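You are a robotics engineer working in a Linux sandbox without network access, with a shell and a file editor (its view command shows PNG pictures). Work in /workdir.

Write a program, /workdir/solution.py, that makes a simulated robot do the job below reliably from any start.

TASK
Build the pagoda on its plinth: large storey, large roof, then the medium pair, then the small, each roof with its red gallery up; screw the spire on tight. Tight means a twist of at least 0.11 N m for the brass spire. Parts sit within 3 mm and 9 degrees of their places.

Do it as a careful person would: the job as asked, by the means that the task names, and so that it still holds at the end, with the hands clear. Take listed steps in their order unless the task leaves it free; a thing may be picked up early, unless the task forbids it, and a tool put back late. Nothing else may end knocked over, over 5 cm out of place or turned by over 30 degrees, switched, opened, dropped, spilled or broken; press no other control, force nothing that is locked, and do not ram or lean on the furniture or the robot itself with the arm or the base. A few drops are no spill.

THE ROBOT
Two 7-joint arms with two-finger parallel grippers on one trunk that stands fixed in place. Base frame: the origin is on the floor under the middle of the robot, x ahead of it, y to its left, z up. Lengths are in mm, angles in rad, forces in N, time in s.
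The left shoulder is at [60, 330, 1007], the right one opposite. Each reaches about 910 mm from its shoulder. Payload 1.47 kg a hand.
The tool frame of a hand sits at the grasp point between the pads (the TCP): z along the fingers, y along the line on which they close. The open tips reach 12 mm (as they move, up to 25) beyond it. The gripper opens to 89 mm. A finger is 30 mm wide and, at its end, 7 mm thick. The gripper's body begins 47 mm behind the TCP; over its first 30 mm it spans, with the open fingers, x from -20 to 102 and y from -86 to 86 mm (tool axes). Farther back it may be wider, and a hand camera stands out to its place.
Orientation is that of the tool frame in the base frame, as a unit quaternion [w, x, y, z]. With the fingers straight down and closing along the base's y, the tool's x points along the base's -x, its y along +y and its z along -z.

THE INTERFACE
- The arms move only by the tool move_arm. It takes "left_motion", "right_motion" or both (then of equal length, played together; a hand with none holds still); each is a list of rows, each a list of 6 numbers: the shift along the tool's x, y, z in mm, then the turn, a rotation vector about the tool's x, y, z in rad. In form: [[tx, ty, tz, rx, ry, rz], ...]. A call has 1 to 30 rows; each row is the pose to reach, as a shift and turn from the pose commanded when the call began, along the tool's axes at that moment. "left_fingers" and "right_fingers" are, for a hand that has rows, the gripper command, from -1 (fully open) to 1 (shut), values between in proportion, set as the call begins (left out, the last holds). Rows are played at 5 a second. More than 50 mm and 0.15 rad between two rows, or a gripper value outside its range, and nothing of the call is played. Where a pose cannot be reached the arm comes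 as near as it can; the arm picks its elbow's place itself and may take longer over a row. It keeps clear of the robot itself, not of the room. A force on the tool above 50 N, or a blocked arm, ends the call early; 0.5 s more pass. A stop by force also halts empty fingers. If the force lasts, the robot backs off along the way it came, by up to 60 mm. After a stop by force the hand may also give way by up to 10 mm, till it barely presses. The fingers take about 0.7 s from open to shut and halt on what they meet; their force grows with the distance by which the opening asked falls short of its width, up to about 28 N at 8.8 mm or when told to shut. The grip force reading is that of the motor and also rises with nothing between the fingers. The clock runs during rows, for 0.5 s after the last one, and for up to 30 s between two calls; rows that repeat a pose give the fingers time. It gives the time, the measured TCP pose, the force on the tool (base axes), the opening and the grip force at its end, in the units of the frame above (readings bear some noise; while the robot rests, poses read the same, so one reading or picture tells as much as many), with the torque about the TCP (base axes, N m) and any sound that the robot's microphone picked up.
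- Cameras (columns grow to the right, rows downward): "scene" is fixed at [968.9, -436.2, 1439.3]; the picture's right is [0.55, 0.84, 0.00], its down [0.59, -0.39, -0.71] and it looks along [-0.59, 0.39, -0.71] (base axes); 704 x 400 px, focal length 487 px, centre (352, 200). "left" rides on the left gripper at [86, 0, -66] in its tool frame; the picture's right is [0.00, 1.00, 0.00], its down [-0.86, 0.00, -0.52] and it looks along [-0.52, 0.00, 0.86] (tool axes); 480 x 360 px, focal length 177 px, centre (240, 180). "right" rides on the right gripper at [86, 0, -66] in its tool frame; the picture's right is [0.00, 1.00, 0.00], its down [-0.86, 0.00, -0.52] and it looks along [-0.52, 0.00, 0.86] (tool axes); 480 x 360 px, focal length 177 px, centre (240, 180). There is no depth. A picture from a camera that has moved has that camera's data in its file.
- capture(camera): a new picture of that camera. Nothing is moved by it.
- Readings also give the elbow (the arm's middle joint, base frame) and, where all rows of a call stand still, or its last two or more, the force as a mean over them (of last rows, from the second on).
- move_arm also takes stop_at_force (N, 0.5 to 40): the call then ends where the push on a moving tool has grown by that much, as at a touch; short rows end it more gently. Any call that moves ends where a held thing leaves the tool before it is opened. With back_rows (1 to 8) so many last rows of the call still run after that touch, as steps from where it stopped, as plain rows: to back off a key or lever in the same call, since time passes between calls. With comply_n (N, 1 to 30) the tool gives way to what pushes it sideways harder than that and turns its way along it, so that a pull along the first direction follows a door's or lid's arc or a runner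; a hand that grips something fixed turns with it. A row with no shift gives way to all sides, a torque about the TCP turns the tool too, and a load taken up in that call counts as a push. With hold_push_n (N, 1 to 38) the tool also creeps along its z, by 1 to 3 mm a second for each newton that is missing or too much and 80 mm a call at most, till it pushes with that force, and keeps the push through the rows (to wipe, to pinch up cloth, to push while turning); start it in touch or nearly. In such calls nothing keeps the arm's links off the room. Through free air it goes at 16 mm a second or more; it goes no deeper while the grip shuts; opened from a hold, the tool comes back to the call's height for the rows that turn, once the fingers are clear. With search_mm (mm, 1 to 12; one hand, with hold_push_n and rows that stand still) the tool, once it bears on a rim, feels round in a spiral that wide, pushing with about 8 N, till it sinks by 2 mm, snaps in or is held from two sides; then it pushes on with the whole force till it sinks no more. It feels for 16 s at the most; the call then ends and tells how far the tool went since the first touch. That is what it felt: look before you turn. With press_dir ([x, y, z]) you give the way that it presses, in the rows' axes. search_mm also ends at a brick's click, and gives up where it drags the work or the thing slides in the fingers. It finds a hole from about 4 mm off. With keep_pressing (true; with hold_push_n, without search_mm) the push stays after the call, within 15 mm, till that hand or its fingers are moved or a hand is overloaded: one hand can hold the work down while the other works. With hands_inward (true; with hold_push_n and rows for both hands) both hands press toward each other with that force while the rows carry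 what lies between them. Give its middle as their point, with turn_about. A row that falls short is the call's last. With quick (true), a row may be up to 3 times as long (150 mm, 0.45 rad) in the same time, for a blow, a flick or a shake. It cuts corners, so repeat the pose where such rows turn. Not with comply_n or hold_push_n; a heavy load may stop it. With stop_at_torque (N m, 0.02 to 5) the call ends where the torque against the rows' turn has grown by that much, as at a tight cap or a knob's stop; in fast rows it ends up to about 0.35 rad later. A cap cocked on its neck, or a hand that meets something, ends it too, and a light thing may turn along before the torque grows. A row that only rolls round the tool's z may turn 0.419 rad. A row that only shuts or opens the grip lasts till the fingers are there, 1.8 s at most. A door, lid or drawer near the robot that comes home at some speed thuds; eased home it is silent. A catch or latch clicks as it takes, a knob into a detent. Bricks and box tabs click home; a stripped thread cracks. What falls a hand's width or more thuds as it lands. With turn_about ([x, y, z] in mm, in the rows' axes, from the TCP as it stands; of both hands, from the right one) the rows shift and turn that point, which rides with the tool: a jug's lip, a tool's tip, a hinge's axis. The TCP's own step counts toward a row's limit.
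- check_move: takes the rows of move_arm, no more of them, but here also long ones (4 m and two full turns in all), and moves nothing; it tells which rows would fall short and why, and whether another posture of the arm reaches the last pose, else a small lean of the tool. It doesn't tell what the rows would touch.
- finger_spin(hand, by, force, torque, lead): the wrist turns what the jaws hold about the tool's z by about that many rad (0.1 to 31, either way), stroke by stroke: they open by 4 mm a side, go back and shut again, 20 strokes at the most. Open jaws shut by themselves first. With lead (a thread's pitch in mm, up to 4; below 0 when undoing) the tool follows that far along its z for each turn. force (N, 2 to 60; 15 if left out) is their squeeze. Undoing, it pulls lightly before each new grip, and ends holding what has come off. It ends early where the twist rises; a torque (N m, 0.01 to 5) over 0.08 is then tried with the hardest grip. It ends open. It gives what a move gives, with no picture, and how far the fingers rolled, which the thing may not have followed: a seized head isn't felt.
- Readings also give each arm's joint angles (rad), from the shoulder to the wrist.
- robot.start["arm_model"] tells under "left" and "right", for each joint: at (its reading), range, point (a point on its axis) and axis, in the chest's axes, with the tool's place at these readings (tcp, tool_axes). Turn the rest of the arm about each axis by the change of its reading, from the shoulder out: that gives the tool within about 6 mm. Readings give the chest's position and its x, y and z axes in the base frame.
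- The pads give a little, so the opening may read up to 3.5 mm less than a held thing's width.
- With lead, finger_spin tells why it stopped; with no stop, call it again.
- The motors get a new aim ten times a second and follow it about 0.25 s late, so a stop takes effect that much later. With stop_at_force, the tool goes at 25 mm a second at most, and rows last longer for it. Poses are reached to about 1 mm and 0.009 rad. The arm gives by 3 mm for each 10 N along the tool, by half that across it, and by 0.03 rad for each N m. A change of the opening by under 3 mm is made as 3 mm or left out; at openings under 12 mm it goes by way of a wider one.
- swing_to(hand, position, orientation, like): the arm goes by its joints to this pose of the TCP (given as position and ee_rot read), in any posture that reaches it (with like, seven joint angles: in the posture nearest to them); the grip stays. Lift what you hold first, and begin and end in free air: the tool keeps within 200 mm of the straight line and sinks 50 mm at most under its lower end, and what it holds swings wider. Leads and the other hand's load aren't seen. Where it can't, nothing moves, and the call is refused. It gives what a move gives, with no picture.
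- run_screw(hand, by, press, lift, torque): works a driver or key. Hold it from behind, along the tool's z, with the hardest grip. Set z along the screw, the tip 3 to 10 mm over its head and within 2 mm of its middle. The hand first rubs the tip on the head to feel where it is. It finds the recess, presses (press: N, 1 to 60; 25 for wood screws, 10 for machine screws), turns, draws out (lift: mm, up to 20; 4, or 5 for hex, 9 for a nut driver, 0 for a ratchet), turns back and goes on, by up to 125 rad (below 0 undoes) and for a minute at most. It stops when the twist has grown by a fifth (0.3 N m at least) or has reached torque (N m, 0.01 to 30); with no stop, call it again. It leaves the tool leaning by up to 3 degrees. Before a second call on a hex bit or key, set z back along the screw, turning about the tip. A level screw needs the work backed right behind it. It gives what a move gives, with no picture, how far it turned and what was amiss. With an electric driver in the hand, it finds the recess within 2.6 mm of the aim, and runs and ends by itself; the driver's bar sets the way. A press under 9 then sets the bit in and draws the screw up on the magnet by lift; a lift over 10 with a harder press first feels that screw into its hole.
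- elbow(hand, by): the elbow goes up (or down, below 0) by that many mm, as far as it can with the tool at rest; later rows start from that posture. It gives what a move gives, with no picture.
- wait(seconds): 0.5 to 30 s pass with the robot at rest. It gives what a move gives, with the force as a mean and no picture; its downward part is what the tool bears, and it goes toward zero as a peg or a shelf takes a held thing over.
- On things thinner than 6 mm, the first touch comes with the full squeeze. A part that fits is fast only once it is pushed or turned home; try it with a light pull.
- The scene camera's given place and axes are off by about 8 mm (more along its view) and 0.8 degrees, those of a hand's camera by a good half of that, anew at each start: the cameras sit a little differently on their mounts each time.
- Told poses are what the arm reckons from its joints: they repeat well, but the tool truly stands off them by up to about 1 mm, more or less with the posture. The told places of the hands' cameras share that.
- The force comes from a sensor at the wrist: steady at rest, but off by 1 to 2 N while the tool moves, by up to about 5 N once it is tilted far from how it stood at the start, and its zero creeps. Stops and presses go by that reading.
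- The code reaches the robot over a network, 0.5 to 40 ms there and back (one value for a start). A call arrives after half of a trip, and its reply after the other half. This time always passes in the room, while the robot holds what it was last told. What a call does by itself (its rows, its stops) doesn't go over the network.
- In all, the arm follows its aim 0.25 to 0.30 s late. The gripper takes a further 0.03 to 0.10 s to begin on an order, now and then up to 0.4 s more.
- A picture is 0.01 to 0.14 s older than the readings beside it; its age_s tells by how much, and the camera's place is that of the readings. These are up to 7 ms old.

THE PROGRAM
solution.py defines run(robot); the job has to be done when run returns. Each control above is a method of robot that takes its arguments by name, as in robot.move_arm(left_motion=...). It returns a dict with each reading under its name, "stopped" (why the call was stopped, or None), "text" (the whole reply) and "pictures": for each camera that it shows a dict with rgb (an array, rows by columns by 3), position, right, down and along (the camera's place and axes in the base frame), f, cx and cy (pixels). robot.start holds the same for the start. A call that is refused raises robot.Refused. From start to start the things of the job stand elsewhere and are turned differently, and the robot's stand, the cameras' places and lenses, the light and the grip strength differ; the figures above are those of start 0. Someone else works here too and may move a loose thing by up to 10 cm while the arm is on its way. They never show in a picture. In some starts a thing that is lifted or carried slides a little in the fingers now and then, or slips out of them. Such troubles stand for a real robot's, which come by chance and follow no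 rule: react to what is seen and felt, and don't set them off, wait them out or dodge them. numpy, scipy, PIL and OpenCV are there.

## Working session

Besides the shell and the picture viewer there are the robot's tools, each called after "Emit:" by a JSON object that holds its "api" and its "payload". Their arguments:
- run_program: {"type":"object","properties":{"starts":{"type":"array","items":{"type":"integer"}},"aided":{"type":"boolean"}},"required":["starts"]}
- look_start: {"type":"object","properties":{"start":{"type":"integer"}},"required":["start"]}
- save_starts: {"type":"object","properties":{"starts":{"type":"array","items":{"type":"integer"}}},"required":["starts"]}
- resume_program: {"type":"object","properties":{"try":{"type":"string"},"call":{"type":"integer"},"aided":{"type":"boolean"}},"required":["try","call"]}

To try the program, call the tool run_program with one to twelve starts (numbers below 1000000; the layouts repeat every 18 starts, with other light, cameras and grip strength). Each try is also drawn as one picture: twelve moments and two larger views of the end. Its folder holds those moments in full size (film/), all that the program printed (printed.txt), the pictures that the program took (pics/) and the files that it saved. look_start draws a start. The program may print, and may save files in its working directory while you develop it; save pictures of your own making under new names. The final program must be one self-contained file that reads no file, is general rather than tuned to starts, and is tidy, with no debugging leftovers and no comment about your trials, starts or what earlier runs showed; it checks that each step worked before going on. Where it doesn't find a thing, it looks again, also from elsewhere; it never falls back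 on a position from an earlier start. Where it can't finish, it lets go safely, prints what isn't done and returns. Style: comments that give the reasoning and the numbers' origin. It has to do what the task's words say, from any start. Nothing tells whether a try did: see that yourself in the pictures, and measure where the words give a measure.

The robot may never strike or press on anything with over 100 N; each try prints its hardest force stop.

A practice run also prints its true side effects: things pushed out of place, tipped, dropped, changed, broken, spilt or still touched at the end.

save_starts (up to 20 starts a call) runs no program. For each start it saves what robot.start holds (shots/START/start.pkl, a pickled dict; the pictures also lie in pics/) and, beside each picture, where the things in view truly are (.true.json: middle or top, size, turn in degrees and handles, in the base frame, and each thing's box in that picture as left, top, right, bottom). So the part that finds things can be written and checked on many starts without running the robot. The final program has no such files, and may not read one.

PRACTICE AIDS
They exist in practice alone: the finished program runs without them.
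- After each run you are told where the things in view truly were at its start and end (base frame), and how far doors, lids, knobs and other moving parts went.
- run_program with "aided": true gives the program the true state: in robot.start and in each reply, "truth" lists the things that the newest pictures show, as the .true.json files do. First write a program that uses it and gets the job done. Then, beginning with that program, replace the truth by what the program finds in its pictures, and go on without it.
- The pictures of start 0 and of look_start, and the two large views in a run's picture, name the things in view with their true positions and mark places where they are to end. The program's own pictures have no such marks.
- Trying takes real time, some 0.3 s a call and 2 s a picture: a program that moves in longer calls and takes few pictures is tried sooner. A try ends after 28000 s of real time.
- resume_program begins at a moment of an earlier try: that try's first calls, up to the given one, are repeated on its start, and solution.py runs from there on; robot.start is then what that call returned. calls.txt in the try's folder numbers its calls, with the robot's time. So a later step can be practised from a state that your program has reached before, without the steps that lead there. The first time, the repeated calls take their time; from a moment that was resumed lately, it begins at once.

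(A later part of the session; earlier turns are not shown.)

```bash
cd /workdir && cat src/d_plan.py src/e_grasps.py
```

```text
# ---- Planning. The arms keep clear of the robot only, so the room and the things are checked here.

FINGER_BALLS, HAND_BALLS = 12, 24  # where the fingers' balls end, and the hand's


def gaps(centres, radii, boxes):
    """Distance of each ball from the nearest of the boxes (pose, half sizes); below 0 inside."""
    gap = np.full(centres.shape[:-1], 1e3)
    for pose, half in boxes:
        outside = np.abs((centres - pose[:3, 3]) @ pose[:3, :3]) - half
        gap = np.minimum(gap, norm(outside.clip(0)) + np.minimum(outside.max(-1), 0))
    return gap - radii


def furniture(corner):
    """Boxes round what stands right of the table, as measured from its corner in pictures."""
    pillar_and_wall = (115, -262, 1000), (48, 200, 1000)
    shelf = (620, -225, 460), (400, 200, 460)
    radio = (620, -310, 650), (400, 200, 650)
    return [(frame(np.r_[corner, 0] + middle), half)
            for middle, half in (pillar_and_wall, shelf, radio)]


class Planner:
    """Chooses the arm, its posture and one of several routes for the tool."""

    def __init__(self, arms):
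        self.arms = arms
        self.active = arms[0]
        self.room, self.bumps, self.loose, self.pagoda = [], [], [], []
        self.variety = 0  # after a mishap, chance helps to choose another route

    def other(self, arm):
        return next(one for one in self.arms if one is not arm)

    def strains(self, arm, joints, opening, at_pagoda=False):
        """For each margin and posture: 0 with room to spare, 1 or more if it is ruled out."""
        centres, radii = arm.spheres(joints, opening)
        links = slice(HAND_BALLS, None)
        things = gaps(centres, radii, self.loose + self.pagoda)
        near = gaps(centres, radii, self.loose) if at_pagoda else things
        other = self.other(arm)
        balls, sizes = other.spheres(other.joints[None], other.opening)
        body = slice(FINGER_BALLS, None)
        apart = norm(centres[:, body, None] - balls[0, body]) - radii[body, None] - sizes[body]
        heights = centres[..., 2] - radii - TABLE_Z
        off_mast, off_own, off_other = (norm((centres - axis)[..., :2]) - radii
                                        for axis in (0, arm.shoulder, other.shoulder))
        # Value, least allowed, comfortable. The arm's model errs by 6 mm and the corner by 5;
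        # fingers and hand may go closer, as their last 100 mm are corrected by sight.
        margins = (
            (gaps(centres, radii, self.room + self.bumps).min(1), 10, 60),
            (near[:, :FINGER_BALLS].min(1), 0.5, 6),
            (near[:, FINGER_BALLS:HAND_BALLS].min(1), 3, 15),
            (things[:, links].min(1), 20, 60),
            (heights[:, body].min(1), 2, 8),
            (heights[:, links].min(1), 60, 120),
            (apart.min((1, 2)), 20, 60),
            (np.minimum(joints - arm.limits[:, 0], arm.limits[:, 1] - joints).min(1), 0.08, 0.35),
            (joints[:, 3], 0.52, 1.0),  # a nearly straight elbow can't follow rows
            # The robot refuses a swing, or picks a posture of its own, if the one asked for lies
            # near its mast or a shoulder's axis, folds the elbow fully or points the fingers up.
            (off_mast.min(1), 55, 100),
            (off_own[:, :HAND_BALLS + 1].min(1), 90, 120),
            (off_other.min(1), 125, 160),
            (-joints[:, 3], -2.8, -2.6),
            (centres[:, HAND_BALLS - 1, 2] - centres[:, HAND_BALLS - 4, 2], -30, 0))
        return np.array([(fine - value) / (fine - least) for value, least, fine in margins]).clip(0)

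    def rate(self, arm, routes, opening, pagoda_from):
        """Play each route from several postures; returns routes, postures and costs."""
        routes = np.array(routes)
        index = np.repeat(np.arange(len(routes)), 20)
        first = joints = arm.postures(routes[index, 0])
        worst, travel = self.strains(arm, joints, opening).max(0), np.zeros(len(index))
        for leg in range(routes.shape[1] - 1):
            ways = np.array([between(route[leg], route[leg + 1]) for route in routes])
            steps = 1 + int(max(norm(ways[:, :3]).max() / 25, norm(ways[:, 3:]).max() / 0.15))
            for share in np.arange(1, steps + 1) / steps:
                if not len(index):
                    return index, first, worst
                goals = np.array([route[leg] @ frame(way[:3] * share, way[3:] * share)
                                  for route, way in zip(routes, ways)])[index]
                before = joints
                for _ in range(3):
                    joints, error = arm.step_toward(joints, goals)
                change = np.abs(joints - before).max(1)
                strains = self.strains(arm, joints, opening, leg >= pagoda_from)
                worst = np.maximum(worst, strains.max(0))
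                keep = (worst < 1) & (error < 0.003) & (change < 0.45)
                index, first, joints, worst, travel = (
                    values[keep] for values in (index, first, joints, worst, travel + change))
        return index, first, 4 * worst ** 2 + 0.1 * travel

    def swing_path(self, arm, goal):
        """Postures that lead the empty hand to the goal posture through free air, and their cost."""
        start = arm.joints
        ends = arm.forward(np.array([start, goal]))[0][:, 2, 3]
        floor = min(ends.min(), TABLE_Z + POST_TOP + 45) - 10
        ceiling = ends.max() + 250  # no picture tells what is overhead
        share = np.linspace(0, 1, 41)[:, None]
        best, least = None, math.inf
        for spread in [0] + [0.25] * 25 + [0.6] * 40:
            bow = RANDOM.normal(0, spread, 7)
            path = start + share * (goal - start) + np.sin(math.pi * share) * bow
            strains, heights = self.strains(arm, path, arm.opening), arm.forward(path)[0][:, 2, 3]
            allowed = np.maximum(1, strains[:, :1] + 0.03)  # a cramped start may get no worse
            if (strains < allowed).all() and floor < heights.min() and heights.max() < ceiling:
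                cost = 4 * (strains[:, 3:].max() ** 2 - strains[:, -1].max() ** 2) + norm(bow) / 2
                if cost < least:
                    best, least = path, cost
            if least < 0.5:
                break
        return best, least

    def swing(self, arm, path):
        """Follow a path in steps of 0.5 rad, too short for the arm to stray from it."""
        length = (np.abs(np.diff(path, axis=0)).sum(0) * [1, 1, 1, 1, 1, 1, 0.3]).max()
        stops = path[np.linspace(0, len(path) - 1, 2 + int(length / 0.5)).astype(int)]
        try:
            for before, stop in zip(stops, stops[1:]):
                if arm.swing(stop):  # something unforeseen: keep away from this place from now on
                    log('TROUBLE bump')  #DBG
                    self.bumps.append((arm.pose @ frame(-60 * Z), (1, 1, 1)))
                    arm.swing(before)
                    return False
                if np.abs(arm.joints - stop).max() > 0.5:  # another posture: the path is void
                    return False
        except Trouble:
            log('refused', arm.side, before, stop)  #DBG
            return False
        return True

    def edge_away(self, arm):
        """A hand may start a finger's width from the pillar: leave such a place slowly, by feel."""
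        goals = np.array([shifted(arm.pose, (x, y, 0))
                          for x, y in itertools.product((0, -50, 50), repeat=2)])
        joints = np.tile(arm.joints, (len(goals), 1))
        for _ in range(3):
            joints, _ = arm.step_toward(joints, goals)
        strains = self.strains(arm, joints, arm.opening).max(0)
        log('  edge', arm.side, strains)  #DBG
        if strains[0] > 0.3:
            arm.move(goals[strains.argmin()], step=5, stop_at_force=6)

    def options(self, arm, routes, penalties, opening, pagoda_from=math.inf):
        """The arm's six best choices as (cost, arm, route's number, first posture)."""
        index, first, cost = self.rate(arm, routes, opening, pagoda_from)
        penalties = penalties + RANDOM.uniform(0, 0.4 * self.variety, len(routes))
        cost = cost + penalties[index] + 0.06 * norm(first - arm.joints)
        return [(cost[k], arm, index[k], first[k]) for k in np.argsort(cost)[:6]]

    def take(self, options):
        """Swing to the option that costs least, the swing included; returns arm and route's number."""
        options = sorted(options, key=lambda option: option[0])
        while True:
            best, least = None, math.inf
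            for number, (cost, arm, _, joints) in enumerate(options):
                if cost + 0.5 < least:
                    path, extra = self.swing_path(arm, joints)
                    if cost + extra < least:
                        best, least = (number, path), cost + extra
            if best is None:
                raise NoWay("no arm has a clear way")
            cost, arm, choice, joints = options.pop(best[0])
            log('  plan', arm.side, choice, round(cost, 2), joints.round(2), round(least - cost, 2))  #DBG
            if self.swing(arm, best[1]):
                return arm, choice

    def park(self, arm):
        """Fold the arm in front of its shoulder, 40 degrees outward if there is room for that."""
        outward, options = np.sign(arm.shoulder[1]), []
        for bearing in range(-40, 61, 20):
            place = frame(arm.shoulder, outward * bearing * DEG * Z) @ frame([250, 0, 70])
            routes = [[place @ tool(heading * DEG, 0)] * 2 for heading in range(0, 360, 60)]
            options += self.options(arm, routes, abs(bearing - 40) / 25, arm.opening)[:3]
        self.take(options)

    def retire(self, arm):
        """Take the open hand away from the work and, if there is a way, park it."""
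        arm.withdraw()
        with contextlib.suppress(NoWay):
            self.park(arm)

    def begin(self, routes, penalties, opening, pagoda_from=math.inf, handicaps=(0, 0)):
        """Bring the best arm to the start of the best route; returns both."""
        def choices(arm):
            costs = np.add(penalties, handicaps[self.arms.index(arm)])
            return self.options(arm, routes, costs, opening, pagoda_from)

        options = choices(self.active)
        if not options or options[0][0] > 3:  # cramped: see whether the other arm does better
            self.park(self.active)
            options = [option for arm in self.arms for option in choices(arm)]
        self.active, choice = self.take(options)
        return self.active, choice


# ---- Ways to hold and carry the parts. A way is (grasp, cost, the tool's route).

LOW = 42  # a carried part passes 12 mm over the waiting parts and the books
CARRY = POST_TOP + 22  # height of its underside on the way over the post
SPARE = 16  # the open fingers leave 8 mm on either side


def quarter_turns(pose, count=4):
    return [pose @ turn(k * 2 * math.pi / count * Z) for k in range(count)]


def from_above(grip, lowest, tilt=0.0, back=0.0):
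    """The tool, tilted toward x and this far behind the z axis, its pads' corner at lowest."""
    height = lowest + tip_reach(grip) * math.cos(tilt) + 15 * abs(math.sin(tilt))
    return frame([-back, 0, height]) @ tool(0, tilt)


def grasps(part, seat):
    """Tool poses, in the part's frame, with which it can go down to its seat, and their costs."""
    if part.kind == "spire":
        # Across the cup the pads end 2 mm under its base, so that they clear the gallery.
        across = frame([7 - tip_reach(part.grip), 0, 13], 90 * DEG * Y)
        return [(across @ turn(math.pi * Z), 0), (across, 1), (from_above(part.grip, 4), 0)]
    lowest = 13.5 if part.kind == "roof" else 0.4 * part.height  # 13.5: just over the tiles
    # Over a low seat the post would run into the palm; at 33 degrees it passes ahead of it.
    leans = [(33, 13, 0)] if seat < 100 else [(30, 8, 0), (12, 0, 0.2), (-25, -4, 0.8)]
    return [(from_above(part.grip, lowest, tilt * DEG, back), cost) for tilt, back, cost in leans]


def raised(grip, height):
    """The tool, drawn upward in the plane of its pads."""
    return shifted(grip, height * (Z - grip[2, 1] * grip[:3, 1]))


def pickups(part, seat):
    """The ways down to the part, with the pads about level and the hand above them."""
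    alike = quarter_turns(part.pose)
    if part.kind == "storey":  # it is the same upside down
        alike += quarter_turns(part.pose @ frame(part.height * Z, math.pi * X))
    outer = (part.grip + SPARE) / 2 + 7
    tips = list(itertools.product((-15, 15), (-outer, outer), [tip_reach(part.grip + SPARE)]))
    for (grasp, cost), pose in itertools.product(grasps(part, seat), alike):
        grip = pose @ grasp
        slant = abs(grip[2, 1])
        if slant < 0.45 and grip[2, 2] < -0.45 and apply(grip, tips)[:, 2].min() > TABLE_Z + 1:
            yield grasp, cost + 3 * slant, [raised(grip, CARRY), grip]


def berth(part):
    """The part clears the large roof from this far off the post, however both are turned."""
    return max(0.71 * part.width, part.height) + 0.71 * 92 + 10


def detour(part, pagoda, spot):
    """Four places that lead the part round the pagoda, the last of them at the spot."""
    post = complex(*pagoda.middle[:2])
    start, end = complex(*part.middle[:2]) - post, complex(*spot) - post
    arc = start * (end / start) ** np.linspace(0, 1, 4)
    arc = post + arc * np.maximum(1, berth(part) / np.abs(arc))
    return np.c_[arc.real, arc.imag]


def low_carry(grip, part, places, yaw):
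    """Tool poses that take the part low through the places, so that a fall is short."""
    held = shifted(grip, -part.middle * (1, 1, 0))
    yaws = np.linspace(0, math.remainder(yaw, 2 * math.pi), len(places))
    return [frame([*place, LOW], turned * Z) @ held for place, turned in zip(places, yaws)]


def yaw_between(a, b):
    """How far the line on which the fingers close turns from tool pose a to b."""
    return math.atan2(b[1, 1], b[0, 1]) - math.atan2(a[1, 1], a[0, 1])


def risers(part, bench):
    """The five best paths to a place beside the pagoda at which to rise, with their costs.

    What falls from the post's height tumbles 100 mm or more, so the table's edges should be far.
    """
    def cost(path):
        return (max(0, 240 - min(path[-1] - bench.corner)) / 100
                + norm(np.diff(path, axis=0)).sum() / 400)

    paths = [detour(part, bench.pagoda, bench.pagoda.middle[:2] + berth(part) * pose[:2, 0])
             for pose in quarter_turns(np.eye(4), 12)]
    return [(path, cost(path)) for path in sorted(paths, key=cost)[:5]]


def viewpoints(part, foot, grasp):
    """Two poses of a held part from which the camera sees past it to the post, in stereo."""
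    if abs(grasp[2, 2]) < 0.5:  # with a level hand the camera looks down beyond the part
        ahead, aside, height = -65, 50, CARRY - 8
    else:  # otherwise under it; the more so, the lower the camera hangs
        ahead, aside, height = part.width / 2 + (15 if grasp[0, 2] < 0.1 else -5), 28, CARRY
    return [foot @ frame([ahead, side * aside, height]) for side in (-1, 1)]


def ways_to_post(part, bench):
    """Low across the table, up beside the pagoda, past both viewpoints and down the post."""
    pagoda, spire = bench.pagoda, part.kind == "spire"
    seat, paths = pagoda.height + 6 * spire, risers(part, bench)
    feet = quarter_turns(pagoda.levelled(pagoda.pose), 16 if spire else 4)
    for (grasp, cost, (above, grip)), foot in itertools.product(pickups(part, seat), feet):
        high = viewpoints(part, foot, grasp) + [shifted(foot, CARRY * Z), shifted(foot, seat * Z)]
        high = [pose @ grasp for pose in high]
        for path, risk in paths:
            low = low_carry(grip, part, path, yaw_between(grip, high[0]))
            risen = shifted(high[0], (low[-1] - high[0])[:3, 3] * (1, 1, 0))
            yield grasp, cost + risk, [above, grip, *low, risen, *high]
        # Where the arm has no room low down, the part has to rise on the spot.
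        yield grasp, cost + 4, [above, grip, *[raised(grip, LOW)] * 4, raised(above, 20), *high]


def ways_to_spots(part, bench, spots):
    """To put the part down elsewhere, lying as it does now and turned in any way."""
    rest, spire = part.rest_near(part.pose), part.kind == "spire"
    ground = frame([*apply(rest, 12 * Z)[:2], TABLE_Z])  # under its middle, or the spire's cup
    for side, tilt, (rank, spot), yaw in itertools.product(
            quarter_turns(np.linalg.inv(rest) @ ground, 2 if spire else 4),
            np.arange(-40, 41, 20) * DEG, enumerate(spots), np.arange(0, 360, 30) * DEG):
        grasp = side @ from_above(part.span(side), 4 if spire else 13.5, tilt, 12 * math.sin(tilt))
        grip, down = part.pose @ grasp, frame([*spot, 0], yaw * Z) @ rest @ grasp
        low = low_carry(grip, part, detour(part, bench.pagoda, spot), yaw_between(grip, down))
        awry = part.overturned * abs(math.sin(yaw))  # the next move is easiest straight ahead
        if abs(grip[2, 1]) < 0.45:
            yield grasp, 0.1 * rank + abs(tilt) + 3 * awry, [
                raised(grip, CARRY), grip, *low, raised(down, LOW), down]


def ways_to_flip(roof, bench):
    """To right a roof that lies on its gallery: one pad scoops up an eave till it topples."""
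    for pose, side in itertools.product(quarter_turns(roof.pose), (-1, 1)):
        eave = apply(pose, (-roof.width / 2, 0, 3))
        under = frame(eave - 10 * Z, math.atan2(pose[1, 0], pose[0, 0]) * Z)
        # Leaning sideways by 40 degrees, the open hand's knuckle stays 20 mm over the table.
        hand = tool(0, 40 * DEG) @ frame([-FULL_OPENING / 2, 0, -tip_reach(FULL_OPENING)],
                                         side * 90 * DEG * Z)
        # The arc is a little flatter than the eave's own, so that the pad stays under it.
        rise = TABLE_Z + roof.width - 8 - eave[2]
        arc = [(11 + 1.15 * roof.width * share, 0, rise * share * (2 - share))
               for share in np.linspace(0, 1.3, 9)]
        path = [(-6, 0, CARRY), (-6, 0, 0), *arc, (arc[-1][0], 0, CARRY)]
        landing = apply(under, 1.7 * roof.width * X)[:2]
        gaps_to = [norm(thing.middle[:2] - landing) - 0.6 * (roof.width + thing.width)
                   for thing in bench.things if thing is not roof]  # the pagoda comes first
        edge = min(landing - bench.corner)
        if eave[2] > TABLE_Z + 18.5 and gaps_to[0] > 0 and edge > roof.width / 2:
            cost = abs(edge - 170) / 100 + max(0, -min(gaps_to)) / 30 + 3 * abs(pose[2, 1])
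            route = [under @ frame(place) @ hand for place in path]
            yield np.linalg.inv(pose) @ route[1], cost, route
```

```bash
cd /workdir && cat src/f_bench.py src/g_stack.py
```

```text
# ---- Keeping track of the table

MOUNT_DOUBT = (5, 5, 5, 0.01, 0.01, 0.01)
ON_TABLE = (4, 4, 0.7, 0.004, 0.004, 0.1)
PROPPED = (2, 2, 2, 0.04, 0.04, 0.04)
SEEN = 0.33  # a true fit scores 0.45 to 0.8


class Bench:
    """What is known of the things on the table, and the looking that keeps it true."""

    def __init__(self, robot):
        readings = dict(robot.start)
        self.robot = robot
        self.arms = [Arm(robot, side, readings) for side in ("left", "right")]
        self.mounts = {name: Estimate(np.eye(4), MOUNT_DOUBT)
                       for name in ("scene", "left", "right")}
        self.calibrated = set()
        self.pagoda, *self.loose = make_things()
        self.spire = self.loose[-1]
        self.tiers = [(10, POST_TOP), (88, 22)]  # widths and tops of the pagoda's bulk
        self.planner = Planner(self.arms)
        self.corner, self.surveys = None, []

    @property
    def region(self):
        """The part of the table that the arms can reach, with 30 mm to spare at its edges."""
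        return np.array([self.corner - 30, self.corner + (400, 900)])

    @property
    def things(self):
        return [thing for thing in (self.pagoda, *self.loose) if thing.pose is not None]

    def look(self, arm=None):
        name = arm.side if arm else "scene"
        return View(self.robot.capture(camera=name)["pictures"][name], self.mounts[name], arm)

    def measure(self, views, thing, doubt=ON_TABLE, least=1):
        """Refine a thing's pose; False unless so many views agree on it near where it was."""
        if thing.pose is None:
            return False
        if not thing.holder:
            thing.settle()
        thing.set(thing.pose, doubt)
        sightings = [sight(view, thing, self.things) for view in views]
        note(self, sightings)  #DBG
        if min(one.quality for one in sightings) < SEEN: log('  poor', thing.name, [round(one.quality, 2) for one in sightings])  #DBG
        sightings = [one for one in sightings if one.quality > SEEN]
        if len(sightings) < least:
            return False
        adjust([(one, thing) for one in sightings])
        report(self, thing, sightings)  #DBG
        return sum(one.miss(thing.pose) < 1 for one in sightings) >= least

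    def check_on_post(self, views, part, least=1):
        """Find out whether so many views show the part on top of what is built so far."""
        before, rise = part.pose, 2 * (part is self.spire)  # its thread takes it down by 4 mm
        seat = self.pagoda.pose @ frame((self.pagoda.height + rise) * Z)
        part.set(seat, (1, 1, 1 + rise, 0.005, 0.005, 0.02))
        sightings = [sight(view, part, self.things) for view in views]
        note(self, sightings)  #DBG
        log('  on post?', part.name, *['%.2f/%.1f %s %s' % (one.quality, one.showing, (one.pose - seat)[:3, 3].round(), 'Y' if one.lies_at(seat) else 'n') for one in sightings])  #DBG
        part.on_post = sum(one.quality > 0.42 and one.lies_at(seat) for one in sightings) >= least
        part.pose = seat if part.on_post else before
        return part.on_post

    def add_to_pagoda(self, part):
        pagoda = self.pagoda
        self.loose.remove(part)
        pagoda.shape.add(part.shape, pagoda.height)
        self.tiers += [(part.width, pagoda.height + 4), (part.grip, pagoda.height + part.height)]
        pagoda.paint, pagoda.height = part.paint, pagoda.height + part.height

    def mark_obstacles(self, but=None):
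        self.planner.room = furniture(self.corner)
        self.planner.loose = [part.bounds for part in self.loose
                              if part is not but and part.pose is not None]
        if self.pagoda.pose is not None:
            self.planner.pagoda = [(self.pagoda.pose, (width / 2, width / 2, top))
                                   for width, top in self.tiers]
        if self.spire.on_post:
            self.planner.pagoda.append(self.spire.bounds)

    def free_spots(self, part):
        """Three places of bare table, as near as can be to a handy one before the plinth."""
        view, grid = self.look(), table_grid(self.region, 0)
        size = (part.width + 30) // 3
        room = cv2.blur(view.values(view.wood, grid), (size, size), borderType=cv2.BORDER_CONSTANT)
        places = grid[room > 0.8][:, :2]
        for thing in self.things:
            if thing is not part:  # 0.7 of a square's width reaches its corners
                places = places[norm(places - thing.middle[:2])
                                > 0.7 * (part.width + thing.width) + 35]
        handy, spots = (self.pagoda.middle[0] - 120, self.pagoda.middle[1] / 2), []
        while len(places) and len(spots) < 3:
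            spots.append(places[norm(places - handy).argmin()].tolist())
            places = places[norm(places - spots[-1]) > 70]
        log('  spots', spots)  #DBG
        return spots

    def plan(self, part, ways, opening, **options):
        """Bring an arm to the start of the best of the part's ways."""
        self.mark_obstacles(but=part)
        choices = list(ways(part, self))
        if not choices:
            raise NoWay(f"the {part.name} lies so that it can't be gripped")
        grips, costs, routes = zip(*choices)
        arm, choice = self.planner.begin(routes, costs, opening, **options)
        return arm, grips[choice], routes[choice]

    def overlook(self, centre, arm=None):
        """Three pictures from above, shifted, turned and tilted, and one from the scene camera."""
        height = TABLE_Z + 270 + 60 * self.spire.on_post
        routes, costs = [], []
        for heading, (x, y) in itertools.product(
                range(0, 360, 45), ((0, 0), (-90, 0), (-60, 120), (-60, -120), (-190, 0))):
            above = frame([centre[0] + x, centre[1] + y, height], heading * DEG * Z)
            routes.append([above @ frame([0, -40, 0]) @ tool(-55 * DEG, 0),
                           above @ frame([-50, 0, 0]) @ tool(0, 25 * DEG),
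                           above @ frame([0, 40, 0]) @ tool(55 * DEG, 0)])
            costs.append((math.hypot(x, y) / 140) ** 2)
        self.mark_obstacles()
        if arm:
            _, choice = self.planner.take(self.planner.options(arm, routes, costs, FULL_OPENING))
        else:
            arm, choice = self.planner.begin(routes, costs, FULL_OPENING)
        views = []
        for pose in routes[choice]:
            arm.go(pose, opening=FULL_OPENING, rest=1)
            views.append(self.look(arm))
        return views + [self.look()]

    def calibrate(self, arm):
        """Find how the cameras truly sit: only then do turned views agree on the things."""
        views = self.overlook(self.pagoda.middle, arm)
        things = self.things
        for thing in things:
            thing.settle()
            thing.set(thing.pose, (10, 10, 0.5, 0.002, 0.002, 0.1))
        pairs = [(sight(view, thing, things, (8, 8, 4, 0.01, 0.01, 0.08)), thing)
                 for view in views for thing in things]
        note(self, [s for s, _ in pairs])  #DBG
        pairs = [(one, thing) for one, thing in pairs if one.quality > 0.42 and one.showing > 0.5]
        mounts = self.mounts[arm.side], self.mounts["scene"]
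        doubts = [mount.covariance for mount in mounts]
        for _ in range(2):  # the second time without things that were misread or moved
            for mount, doubt in zip(mounts, doubts):
                mount.covariance = doubt
            adjust(pairs, mounts)
            log('  calib', len(pairs), 'mount', between(np.eye(4), mounts[0].pose) * [1, 1, 1, 1e3, 1e3, 1e3], np.sqrt(np.diag(mounts[0].covariance))[:3], 'res', np.percentile([0] + [one.miss(thing.pose) for one, thing in pairs], [50, 90, 100]))  #DBG
            pairs = [(one, thing) for one, thing in pairs if one.miss(thing.pose) < 0.7]
        if np.diag(mounts[0].covariance).max() > 1.5 ** 2:
            raise Trouble(f"the {arm.side} camera could not be calibrated")
        self.calibrated.add(arm)
        self.surveys += views
        self.corner = find_corner(self.surveys)
        log('corner', self.corner)  #DBG

    def find(self, views, things):
        """Look for the things all over the table; returns those that were found."""
        screens = [] if self.pagoda in things else [self.pagoda]
        fits = [fit for view, thing in itertools.product(views, things)
                for fit in candidates(view, thing, self.region, screens)]
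        found = assign(fits, things, least=0.3 ** 2 * (len(views) + 0.5))
        note(self, list(found.values()))  #DBG
        for thing, fit in found.items():
            thing.set(thing.levelled(fit.pose), ON_TABLE)
        log('  find', *['%s %s%s' % (t.name, np.sort(assign.table[i])[::-1][:2], (t.middle[:2].round(), round(t.pose[2, 2], 1)) if t in found else 'MISSING') for i, t in enumerate(things)])  #DBG
        return [thing for thing in things
                if (self.find_fallen(views, thing, fits) if thing.tumbled else thing in found)]

    def find_fallen(self, views, part, fits):
        """Try the part's eight best fits that are not of other things; True if views agree."""
        taken = np.array([thing.middle for thing in self.things if thing is not part])
        fits = [fit for fit in fits if fit.thing is part and norm(taken - fit.middle).min() > 30]
        if not fits:
            return False
        before = part.pose
        part.pose = locate(views, sorted(fits, key=lambda fit: -fit.quality)[:8], self.things)
        seen = self.measure(views, part, PROPPED, least=3)
        log('  fallen', seen, part.middle.round(), np.degrees(np.arccos(part.pose[2, :3])).round(), np.sort([r[0] for r in locate.results])[::-1])  #DBG
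        part.settle()
        if not seen:
            part.pose = before
        return seen

    def take_stock(self):
        """Look at everything anew, from one place after another, till the next part is found."""
        part, standing = self.loose[0], False
        spots = [thing.middle for thing in (self.pagoda, part) if thing.pose is not None]
        for spot in spots + [self.corner + (170, y) for y in (220, 470, 70, 720)]:
            try:
                views = self.overlook(spot)
            except NoWay:
                continue
            if not standing:
                standing = self.measure(views, self.pagoda, least=2)
            if not standing and self.find(views, [self.pagoda]):
                standing = True
                self.measure(views, self.pagoda)
            if standing and (self.check_on_post(views, part, least=3)
                             or part in self.find(views, self.loose)):
                return
        part.tumbled = True
        raise Trouble(f"the {(part if standing else self.pagoda).name} is not to be found")

    def first_look(self):
        """Find the table and the things before anything moves."""
        self.surveys = [self.look(arm) for arm in self.arms] + [self.look()]
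        align(self.surveys[2], self.surveys[:2])
        self.corner = find_corner(self.surveys)
        log('corner', self.corner)  #DBG
        self.find(self.surveys, [self.pagoda, *self.loose])
        self.mark_obstacles()

    def survey(self):
        """Make sure of the things, and calibrate both hands' cameras while all of them lie apart."""
        planner = self.planner
        planner.edge_away(self.arms[1])
        for arm in self.arms:
            if arm not in self.calibrated:
                planner.park(planner.other(arm))
                planner.active = arm
                if len(self.things) <= len(self.loose):
                    self.take_stock()
                self.calibrate(arm)


# ---- Stacking

IN_HAND = (3, 1, 3, 0.003, 0.08, 0.003)  # the pads leave a part free to slide and to pivot
UNPIVOTED = (3, 1, 3, 0.003, 0.003, 0.003)
AS_GRIPPED = (0.7, 0.5, 0.7, 0.003, 0.003, 0.003)


class Errand:
    """One attempt at doing something with a part, by the best of some ways."""

    def __init__(self, bench, part, ways, opening, **options):
        self.bench, self.part, self.pagoda, self.opening = bench, part, bench.pagoda, opening
        self.arm, self.grasp, self.route = bench.plan(part, ways, opening, **options)
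        self.origin = self.route[1] @ np.linalg.inv(self.grasp)

    def approach(self):
        """Come down to the part, looking twice on the way, as it may be moved meanwhile."""
        arm, part = self.arm, self.part
        arm.way_out, goal = [self.route[0]], self.route[1]
        unturned = np.linalg.inv(self.origin) @ part.pose  # the route may use a like side of it
        for height in (100, 32):
            arm.go(raised(goal, height), opening=self.opening, rest=1)
            if not self.bench.measure([self.bench.look(arm)], part):
                raise Lost(part)
            part.settle()
            self.origin = part.pose @ np.linalg.inv(unturned)
            goal = self.origin @ self.grasp
            change = between(self.route[1], goal)
            if norm(change[:3]) > 12 or norm(change[3:]) > 0.2:  # the route no longer holds
                raise Lost(part)
        arm.way_out.insert(0, raised(goal, 32))
        arm.go(raised(goal, 28), goal, step=5, stop_at_force=5)


class Flip(Errand):
    """Tips a roof that has landed upside down back onto its eaves."""

    def __init__(self, bench, roof):
        super().__init__(bench, roof, ways_to_flip, FULL_OPENING)

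    def run(self):
        self.approach()
        correction = self.origin @ self.grasp @ np.linalg.inv(self.route[1])
        self.arm.move(*(correction @ self.route[2:-1]), step=5, stop_at_force=6)
        self.arm.way_out = [shifted(self.arm.pose, (self.route[-1] - self.arm.pose)[2, 3] * Z)]
        self.arm.withdraw()
        self.bench.take_stock()


class Transport(Errand):
    """Picks a part up and carries it; deliver says what becomes of it."""

    def __init__(self, bench, part, ways, **options):
        widest = part.span(np.eye(4))
        if widest > FULL_OPENING:
            raise NoWay(f"the {part.name} is too wide to be gripped as it lies")
        super().__init__(bench, part, ways, min(widest + SPARE, FULL_OPENING), **options)

    def run(self):
        self.approach()
        self.grip()
        try:
            self.arm.go(shifted(self.arm.pose, 20 * Z), step=8)
            self.arm.go(*self.route[2:7])
            inject(self)  #DBG
            self.deliver()
        except Trouble:
            if self.part.holder:
                self.give_up()
            raise

    def grip(self):
        arm, part = self.arm, self.part
        arm.set_fingers(0)
        log('  grip', arm.opening, arm.read('grip_force'))  #DBG
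        if abs(arm.opening - part.span(self.grasp)) > 1.8:  # the parts differ by 2.7 mm or more
            self.release()
            raise Lost(part)
        off = between(self.origin @ self.grasp, arm.pose)
        off *= (1, 0, 1, 0, 1, 0)  # the pads centre the part and square it
        part.holder, part.pose = arm, np.linalg.inv(self.grasp @ frame(off[:3], off[3:]))

    def check_hold(self, view):
        """Measure how the part sits in the fingers."""
        part, gripped = self.part, self.part.pose

        def fits(doubt):
            part.pose = gripped
            return self.bench.measure([view], part, doubt)

        if part is self.bench.spire:  # slim and glinting, it shows too little for a free fit
            seen = fits(AS_GRIPPED) or fits(UNPIVOTED)
        else:
            seen = fits(IN_HAND)
            if seen and norm(between(gripped, part.pose)[3:]) < 1.2 * DEG:  # a picture's error
                fits(UNPIVOTED)
        if not seen:
            part.pose = gripped
            raise Trouble(f"the {part.name} sits askew in the fingers")
        slid = between(np.linalg.inv(self.grasp), part.pose)
        if norm(slid[:3]) > 2 or norm(slid[3:]) > 0.03: log('  SLID', part.name, slid * [1, 1, 1, 57, 57, 57])  #DBG
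        if norm(slid[:3]) > 12 or norm(slid[3:]) > 15 * DEG:
            raise Trouble(f"the {part.name} has slid in the fingers")

    def release(self):
        arm, part = self.arm, self.part
        if part.holder:
            part.holder, part.pose = None, arm.pose @ part.pose
        arm.set_fingers(self.opening)

    def set_down(self, place):
        """Lower the part by feel, as it may hang lower than is known, and let it go."""
        arm, part = self.arm, self.part
        down = place @ np.linalg.inv(part.pose)
        arm.move(shifted(down, 40 * Z), step=20)
        arm.move(shifted(down, -3 * Z), step=3, stop_at_force=3)
        self.release()
        part.pose = part.levelled(part.pose)
        arm.way_out = [shifted(arm.pose, 40 * Z), shifted(down, CARRY * Z)]

    def give_up(self):
        """Take the part back to where it came from, unless it has fallen or is on the post."""
        arm, part = self.arm, self.part
        *aside, height = (arm.pose @ part.pose - self.pagoda.pose)[:3, 3]
        log('  give up', arm.opening, round(norm(aside)), round(height))  #DBG
        arm.way_out = [shifted(arm.pose, (CARRY - height) * Z)]
        if arm.opening > 3 and (norm(aside) > 10 or height > POST_TOP):
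            # Go back from the leg of the route that the hand is nearest to.
            places = np.array(self.route[2:8])[:, :3, 3]
            away = norm(places - arm.pose[:3, 3])
            leg = np.argmin(away[:-1] + away[1:] - norm(np.diff(places, axis=0)))
            arm.move(*self.route[2 + leg:1:-1], step=20)
            self.set_down(self.origin)
        self.release()
        part.pose, part.tumbled = part.levelled(part.pose), True


class Relay(Transport):
    """Moves a part to a handier place, for when no arm can take it straight to the post."""

    def __init__(self, bench, part):
        spots = bench.free_spots(part)
        super().__init__(bench, part, lambda *scene: ways_to_spots(*scene, spots))

    def deliver(self):
        self.set_down(self.route[-1] @ np.linalg.inv(self.grasp))
        self.arm.withdraw()


class Delivery(Transport):
    """Puts a part on the post."""

    def __init__(self, bench, part):
        super().__init__(bench, part, ways_to_post, pagoda_from=9)
        self.foot = self.pagoda.levelled(self.route[-1] @ np.linalg.inv(self.grasp))

    def holding_at(self, height, offset=np.eye(4)):
        """The tool's pose that holds the part on the post's axis, this high over the table."""
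        return self.foot @ offset @ frame(height * Z) @ np.linalg.inv(self.part.pose)

    def deliver(self):
        arm, part, bench = self.arm, self.part, self.bench
        for _ in range(3):  # a part that misses the post may have slid, so each try aims anew
            self.aim()
            arm.go(self.holding_at(CARRY), self.holding_at(POST_TOP + 5), step=15)
            arm.go(self.holding_at(POST_TOP + 4), rest=1)  # a short move ends more exactly
            if self.perch() if part is bench.spire else self.thread():
                break
            arm.go(self.holding_at(CARRY), step=5, stop_at_force=4)
        else:
            raise Trouble(f"the {part.name} does not go onto the post")
        arm.way_out = [self.holding_at(CARRY)]
        if part is bench.spire:  # draw the fingers off it first
            away = arm.pose @ frame(-70 * Z)
            arm.way_out = [away, shifted(away, 30 * Z)]
        self.release()
        arm.withdraw()
        if not bench.check_on_post([bench.look(arm), bench.look()], part):
            part.tumbled = True
            raise Lost(part)

    def aim(self):
        """Measure the held part and the pagoda with the same camera, so that its errors cancel."""
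        arm, bench, part, pagoda = self.arm, self.bench, self.part, self.pagoda
        views = []
        for pose in viewpoints(part, self.foot, self.grasp):
            arm.go(pose @ np.linalg.inv(part.pose), rest=1)
            views.append(bench.look(arm))
        self.check_hold(views[1])
        facing = turn(between(pagoda.levelled(pagoda.pose), self.foot)[3:])
        if not bench.measure(views, pagoda, least=2):
            raise Lost(pagoda)
        # The post is plumb, and what is measured best is the place of its top.
        self.foot = pagoda.levelled(pagoda.pose @ facing)
        self.foot[:3, 3] = apply(pagoda.pose, POST_TOP * Z) - POST_TOP * Z

    def lower(self, height, step, force, offset):
        """Lower the part till it meets this force; returns the height at which it ends."""
        arm, part = self.arm, self.part
        arm.move(self.holding_at(height, offset), step=step, stop_at_force=force)
        log('   lower', height, '->', round((arm.pose @ part.pose - self.foot)[2, 3], 1), arm.read('contact_force'))  #DBG
        if abs(arm.opening - part.grip) > 3:
            raise Lost(part)
        return (arm.pose @ part.pose - self.foot)[2, 3]

    def thread(self):
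        """Slowly over stud and taper (they end at 162), briskly down, slowly onto the seat."""
        seat = self.pagoda.height
        # The hole has 2 degrees of play, and the aim errs most along the line of sight.
        for twist, ahead, force in ((0, 0, 4), (2, -0.8, 6), (-2, 0.8, 6), (-2, -1.2, 6),
                                    (2, 1.2, 6), (0, 0, 9)):
            offset = frame(ahead * X, twist * DEG * Z)
            height = self.lower(157, 1.5, force, offset)
            if height < 159:
                break
            if height > POST_TOP - 4:  # it stands on the stud: the hole was missed
                return False
            self.arm.go(shifted(self.arm.pose, 3 * Z))
        else:
            return False
        for force in (4, 7):
            if height > seat + 8:
                height = self.lower(seat + 5, 5, force, offset)
        return height < seat + 10 and self.lower(seat - 3, 1, 4, offset) < seat + 2

    def perch(self):
        """Set the spire on the stud: unless it has missed, it sinks 5 mm, down to the thread."""
        for aside in ((0, 0), (1.5, 0), (-1.5, 0), (0, 1.5), (0, -1.5)):
            moved = frame([*aside, 0])
            if any(aside):
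                self.arm.go(shifted(self.arm.pose, 4 * Z), self.holding_at(POST_TOP + 3, moved))
            if self.lower(POST_TOP - 8, 0.7, 3, moved) < POST_TOP - 2.5:
                return True
        return False
```

```bash
cd /workdir && cat src/h_screw.py src/i_job.py src/z_dbg.py
```

```text
# ---- Screwing

FLAT_ANGLE = 36 * DEG  # the cup has ten flats
STROKE = 90 * DEG
LOOSE_GRIP = 42  # 8 mm clear of the cup on either side

# The side push that is put up with (N), and the twists that count as seated and as tight (N m).
# The free thread takes under 0.03, 0.11 is asked for, and a reading is good to 0.02.
Limits = collections.namedtuple("Limits", "push seated tight")
STEADIED = Limits(1.2, 0.2, 0.27)  # the spire beds in for half a turn; the pads slip at 0.4
UNSTEADIED = Limits(0.4, 0.05, 0.15)  # on its own the plinth tips at 1.4 N and slides at 0.2 N m


def ways_to_spire(spire, bench):
    """In from the side, since high over a far plinth is out of reach; then the strokes."""
    pagoda = bench.pagoda
    grasp = from_above(spire.grip, 10.5)  # 6.5 mm up the cup, while that stands 4 mm high
    for foot, side in itertools.product(quarter_turns(pagoda.levelled(pagoda.pose), 16), (-1, 1)):
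        low = shifted(foot, pagoda.height * Z) @ grasp
        beside = low @ frame([side * 70, 0, -2])
        yield grasp, 0, [shifted(beside, 20 * Z), beside, low,
                         low @ turn(-1.15 * STROKE * Z), low, low @ turn(1.3 * STROKE * Z)]


def routes_to_eaves(pagoda):
    """A level hand, its camera down, passes under the turning one to the top roof's eaves."""
    holds = [foot @ frame([-15, 0, pagoda.height - 25]) @ tool(0, 90 * DEG)
             for foot in quarter_turns(pagoda.levelled(pagoda.pose))]
    # Few of the wrist's postures suit these, so each route is offered many times.
    return [[hold @ frame([-30, 0, -110]), hold @ frame(-60 * Z), hold] for hold in holds] * 12


class Screwing:
    """Turns the spire down and tight, while the other hand steadies the pagoda if it can."""

    def __init__(self, bench):
        self.bench, self.spire, self.pagoda = bench, bench.spire, bench.pagoda
        planner, routes = bench.planner, routes_to_eaves(bench.pagoda)
        bench.mark_obstacles(but=self.spire)
        planner.retire(planner.active)
        # Each arm is charged what it costs its partner to hold on; the tightest of ways costs 6.
        holds = [planner.options(planner.other(arm), routes, 0, FULL_OPENING, 1)
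                 for arm in bench.arms]
        handicaps = [(hold[0][0] if hold else 8) + RANDOM.uniform(0, 3 * planner.variety)
                     for hold in holds]
        planner.active = bench.arms[np.argmin(handicaps)]
        self.arm, _, self.route = bench.plan(self.spire, ways_to_spire, LOOSE_GRIP,
                                             pagoda_from=1, handicaps=handicaps)
        self.helper = planner.other(self.arm)
        self.limits, self.zero = UNSTEADIED, None

    def run(self):
        self.reach_in()
        try:
            self.steady()
            self.turn_down()
        finally:
            self.arm.set_fingers(LOOSE_GRIP)
            if self.helper.way_out:
                self.helper.set_fingers(FULL_OPENING)
            self.bench.planner.retire(self.helper)
        self.arm.withdraw()
        self.check_spire()

    def check_spire(self):
        bench = self.bench
        views = [bench.look(self.arm), bench.look()]
        if not (bench.measure(views[:1], self.pagoda) and bench.check_on_post(views, self.spire)):
            raise Lost(self.spire)

    def reach_in(self):
        arm = self.arm
        arm.go(self.route[0], opening=LOOSE_GRIP, rest=1)
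        self.check_spire()
        moved = (apply(self.pagoda.pose, POST_TOP * Z) - self.route[2][:3, 3]) * (1, 1, 0)
        start, beside, low = (shifted(pose, moved) for pose in self.route[:3])
        arm.way_out = [beside, start]
        arm.go(beside, low, step=5, stop_at_force=4)
        arm.way_out = [low, beside, start]

    def steady(self):
        """Take hold of the top roof, and by it of the square post."""
        helper, planner, routes = self.helper, self.bench.planner, routes_to_eaves(self.pagoda)
        try:
            _, choice = planner.take(planner.options(helper, routes, 0, FULL_OPENING, 1))
        except NoWay:
            if planner.variety < 2:  # do without only once other routes have been tried
                raise
            log('  STEADY False')  #DBG
            return
        start, before, hold = routes[choice]
        helper.way_out = [before, start]
        helper.go(before, opening=FULL_OPENING, rest=1)
        helper.go(hold, step=5, stop_at_force=4)
        helper.set_fingers(0)
        log('  STEADY', helper.opening, helper.read('contact_force'))  #DBG
        if abs(helper.opening - 68) > 4:  # the small roof's width
            raise Lost(self.pagoda)
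        self.limits = STEADIED

    def turn_down(self):
        self.grip()  # the pads feel only the push across them; the first stroke does the other way
        self.arm.set_fingers(LOOSE_GRIP)
        self.roll_back()
        twist = 0
        for _ in range(26):  # the thread has four turns and a half, or 18 strokes
            if twist >= self.limits.seated or self.stroke():
                twist = self.tighten()
                if twist >= self.limits.tight:
                    print(f"The spire has taken a twist of {twist:.2f} N m.")
                    return
        raise Trouble("the spire does not get tight")

    @property
    def rolled(self):
        """How far the hand has rolled from where the strokes begin."""
        return between(self.route[2], self.arm.pose)[5] + STROKE

    def roll_back(self):
        """Go back by whole flats, so that the pads meet the cup as before, and look."""
        self.arm.roll(-FLAT_ANGLE * round(self.rolled / FLAT_ANGLE - 0.2), 0.4)
        if Spy.T: self.bench.look(self.arm); log('   TRUE', *[Spy.T[k]['yaw'] for k in ('pagoda plinth', 'brass spire') if k in Spy.T])  #DBG
        self.plinth_turn()

    def plinth_turn(self):
        """How far a plinth that isn't steadied has turned along since the last look."""
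        if self.limits is STEADIED:
            return 0
        before = self.pagoda.pose
        if not self.bench.measure([self.bench.look(self.arm)], self.pagoda):
            raise Lost(self.pagoda)
        return -between(before, self.pagoda.pose)[5]

    @property
    def load(self):
        return self.arm.load - self.zero

    def ease(self, angle):
        """Roll a little and yield to the side push: 0.15 mm a newton is the arm's own give."""
        self.arm.roll(angle, angle, shift=np.r_[0.2 * self.load[:2], 0])
        self.seq.append(self.load[[0, 1, 3]])  #DBG

    def grip(self):
        arm = self.arm
        arm.call("wait", seconds=0.5)
        self.zero = arm.load
        arm.set_fingers(0)
        if abs(arm.opening - self.spire.grip) > 1.8:
            raise Lost(self.spire)
        self.seq = [self.load[[0, 1, 3]]]  #DBG
        for _ in range(8):
            if norm(self.load[:2]) > self.limits.push and self.load[3] < self.limits.seated:
                self.ease(0.025)  # without a roll the arm ignores shifts of under 1 mm
        log('    grip', arm.opening, *self.seq)  #DBG

    def stroke(self):
        """A quarter turn, so that grips take turns at centring both ways; True at the seat."""
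        arm, limit = self.arm, self.limits.seated
        self.grip()
        seated = self.load[3] >= limit or arm.roll(
            STROKE, 0.1, shift=0.25 * Z, stop_at_torque=limit)  # the pitch is 1 mm
        log('  stroke', round(self.rolled, 2), self.load, bool(seated))  #DBG
        arm.set_fingers(LOOSE_GRIP)
        if self.rolled > 1.3 * STROKE and not seated:
            self.roll_back()
        return seated

    def tighten(self):
        """Turn on in small steps; returns the twist that two readings at rest have reached.

        A stop by torque won't do here: the hand runs on and then comes back, undoing it.
        """
        self.roll_back()
        self.grip()
        twists = [0]
        for count in range(1, 31):
            self.ease(0.04)
            twists.append(self.load[3])
            twist = sorted(twists)[-2]
            if twist >= self.limits.tight or count % 6 == 0 and self.plinth_turn() > 5 * DEG:
                break
            if count >= 10 and twist < UNSTEADIED.seated:  # a false alarm: it still runs freely
                break
        log('  tighten', self.arm.opening, np.array(twists), '\n   push', np.array([norm(s[:2]) for s in self.seq]), 'fz', self.load[2])  #DBG
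        self.arm.set_fingers(LOOSE_GRIP)
        return twist


# ---- The job

ATTEMPTS = 6  # at each step


def attempt(errand, bench, part):
    """Run an errand; if there is no room for it, move the part first."""
    try:
        planned = errand(bench, part)
    except NoWay:
        log('RELAY')  #DBG
        Relay(bench, part).run()
        planned = errand(bench, part)
    planned.run()


def fit(bench, part):
    if part.pose is None:
        raise Lost(part)
    if part.kind == "roof" and part.overturned:
        log('FLIP')  #DBG
        attempt(Flip, bench, part)
        if part.overturned:
            raise Trouble(f"the {part.name} lies upside down")
    if not part.on_post:
        attempt(Delivery, bench, part)
    if part is bench.spire:
        save(bench)  #DBG
        Screwing(bench).run()
    bench.add_to_pagoda(part)


def let_go(bench):
    """Open the working hand, which by now carries nothing, and take it out into free air."""
    arm = bench.planner.active
    arm.set_fingers(max(arm.opening, LOOSE_GRIP))
    arm.withdraw()


def persist(bench, step, *arguments):
    """Do a step; after a mishap get clear, look again and try anew. Returns what went wrong."""
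    for mishaps in range(ATTEMPTS):
        try:
            if mishaps:
                bench.planner.variety = mishaps
                let_go(bench)
                bench.take_stock()
            step(*arguments)
            bench.planner.variety = 0
            return None
        except Trouble as trouble:
            log('TROUBLE', trouble)  #DBG
            last = trouble
    return last


def run(robot):
    bench = Bench(robot)
    load(bench)  #DBG
    bench.first_look()
    trouble = persist(bench, bench.survey)
    for part in list(bench.loose):
        if not trouble:
            log(part.name); save(bench)  #DBG
            trouble = persist(bench, fit, bench, part)
    if trouble:
        print(f"Not done, as {trouble}. Still to be fitted:",
              ", ".join(part.name for part in bench.loose))
        with contextlib.suppress(Trouble):
            let_go(bench)
    else:
        bench.planner.retire(bench.planner.active)
        print("The pagoda is built and its spire is tight.")


import pickle, time, base64, traceback
np.set_printoptions(precision=2, suppress=True, linewidth=250)
LOG, NOTES, STATES, SWINGS = [], [], {}, []
RESUME = None
INJECT = {}
def inject(e):
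    q = INJECT.get(e.part.name)
    if not q or isinstance(e, Relay): return
    mode, arm, p = q.pop(0), e.arm, e.part; log('INJECT', mode)
    if mode == 'tip':
        lean = math.asin(-(e.grasp[:3, :3].T @ Z)[0]); ang = (100 if p.kind == 'roof' else 85) * DEG
        pose = arm.pose @ turn(np.sign(lean + 1e-3) * ang * Y)
        arm.move(pose); low = apply(arm.pose @ p.pose, p.shape.edges[:, :3])[:, 2].min()
        arm.move(shifted(arm.pose, (TABLE_Z + 25 - low) * Z), step=15, stop_at_force=8)
        arm.set_fingers(88); arm.move(pose)
    elif mode == 'mid':
        arm.move(shifted(arm.pose, -100 * Z) @ turn(0.3 * Y)); arm.set_fingers(88)
    else:
        arm.move(arm.pose @ turn(0.3 * Y)); arm.set_fingers(88)
    arm.set_fingers(0)
    raise Trouble('injected ' + mode)
def log(*a):
    line = ' '.join(str(v) for v in a)
    LOG.append('%3d %4.0f ' % (Spy.calls, Spy.t) + line)
    if any(k in line for k in ('TROUBLE', 'RELAY', 'refused', 'FLIP', 'STEADY False', 'ASTRAY')): print(LOG[-1][:110])
class Spy:
    calls, t, T, born, J = 0, 0, {}, time.time(), {}
    def __init__(s, r):
        s.r, s.start, s.Refused, s.pics = r, dict(r.start), r.Refused, []
        Spy.T.update({t['name']: t for t in r.start.get('truth') or []})
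    def __getattr__(s, n):
        def f(**kw):
            if Spy.calls > 1000 or time.time() - Spy.born > 6000: raise RuntimeError('DBG cap')
            if n == 'swing_to':
                was = Spy.J.get(kw['hand'] + '_joint angles', s.start[kw['hand'] + '_joint angles']); oth = 'left' if kw['hand'] == 'right' else 'right'
                SWINGS.append([kw['hand'], was, kw['like'], None, Spy.J.get(oth + '_joint angles', s.start[oth + '_joint angles'])])
            o = getattr(s.r, n)(**kw); Spy.J.update({k: v for k, v in o.items() if 'joint' in k})
            if n == 'swing_to':
                SWINGS[-1][3] = got = o[kw['hand'] + '_joint angles']
                if np.abs(np.subtract(got, kw['like'])).max() > 0.3: log('ASTRAY', np.array(kw['like']), np.array(got))
            Spy.calls += 1; Spy.t = o.get('t', Spy.t)
            Spy.T.update({t['name']: t for t in o.get('truth') or []})
            if n != 'capture':
                x = [l for l in o['text'].split('\n') if l and not l.startswith(('left_', 'right_', 't:', 'chest', 'left joints', 'right joints')) and 'mean' not in l and 'as much as was asked' not in l]
                if x: log('     >', n, ' | '.join(x)[:260])
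            return o
        return f
_run, _survey = run, Bench.survey
def run(robot):
    spy = Spy(robot)
    if RESUME:
        states = pickle.loads(base64.b64decode(RESUME)); o = robot.wait(seconds=0.5)
        Spy.state = min(states, key=lambda s: np.abs(np.r_[s['joints'][0], s['joints'][1]] - np.r_[o['left_joint angles'], o['right_joint angles']]).sum())
        spy.start.update(o); spy.start['arm_model'] = Spy.state['model']; Spy.calls = Spy.state['call'] + 1
    try: _run(spy)
    except Exception: log('CRASH', traceback.format_exc()); print(traceback.format_exc()[-600:])
    open('log.txt', 'w').write('\n'.join(LOG) + '\n')
    pickle.dump(SWINGS, open('swings.pkl', 'wb')); pickle.dump(NOTES, open('notes.pkl', 'wb')); pickle.dump(STATES, open('states.pkl', 'wb')); print('calls', Spy.calls, 't', Spy.t, 'cpu', round(time.process_time()), 'real', round(time.time() - Spy.born))
def save(b):
    L = lambda a: None if a is None else np.array(a).tolist()
    STATES[Spy.calls] = dict(call=Spy.calls, model=b.robot.start['arm_model'], joints=[L(a.joints) for a in b.arms], mounts={k: L(m.pose) for k, m in b.mounts.items()}, calibrated=[a.side for a in b.calibrated], active=b.planner.active.side, corner=L(b.corner), things={t.name: (L(t.pose), t.on_post, t.tumbled) for t in (b.pagoda, *b.loose)})
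    log('  state', Spy.calls)
def load(b):
    if not RESUME: return
    s = Spy.state; corner = np.array(s['corner'])
    b.corner = corner
    for k, m in s['mounts'].items(): b.mounts[k].pose = np.array(m)
    b.calibrated = {a for a in b.arms if a.side in s['calibrated']}; b.planner.active = next(a for a in b.arms if a.side == s['active'])
    for t in (b.pagoda, *b.loose):
        if t.name in s['things']:
            p, t.on_post, t.tumbled = s['things'][t.name]; t.set(None if p is None else np.array(p), ON_TABLE)
        else: b.add_to_pagoda(t)
    b.survey = b.first_look = lambda: None
def note(job, sightings):
    for g in sightings:
        v = g.view
        if not hasattr(v, 'rec'):
            v.rec = dict(rgb=v.rgb.astype(np.uint8), f=v.f, centre=v.centre, told=v.told, hand=v.hand, cover=v.cover, cam=[k for k, m in job.mounts.items() if m is v.mount][0])
    NOTES.append([dict(view=g.view.rec, mount=g.view.mount.pose, name=g.thing.name, held=bool(g.thing.holder), pose=g.pose, prior=g.pose if g.thing.pose is None else g.thing.pose, quality=g.quality, showing=g.showing, call=Spy.calls, height=job.pagoda.height, truth=dict(Spy.T), others=[(t.name, t.pose, bool(t.holder)) for t in job.things]) for g in sightings])
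def report(job, thing, sightings):
    name = {'plinth': 'pagoda plinth', 'spire': 'brass spire'}.get(thing.name) or thing.name.replace(' ', ' pagoda ')
    pose = sightings[-1].view.hand @ thing.pose if thing.holder else thing.pose
    c = apply(pose, (92.5 if thing is job.pagoda else thing.height / 2) * Z); t = Spy.T.get(name); sp = Spy.T.get('brass spire')
    p = NOTES[-1][0]['prior']
    log('  saw', thing.name, np.array([s.quality for s in sightings]), 'res', np.array([s.miss(thing.pose) for s in sightings]), 'moved', (thing.pose - p)[:3, 3].round(1), (Rotation.from_matrix(thing.pose[:3, :3] @ p[:3, :3].T).as_rotvec() / DEG).round(1), *(('err', (c - t['centre']).round(1)) if t else ()), *(('TRUE yaw', t['yaw'], 'spire', sp['yaw'], sp['centre']) if t and sp and job.spire.on_post else ()))
```

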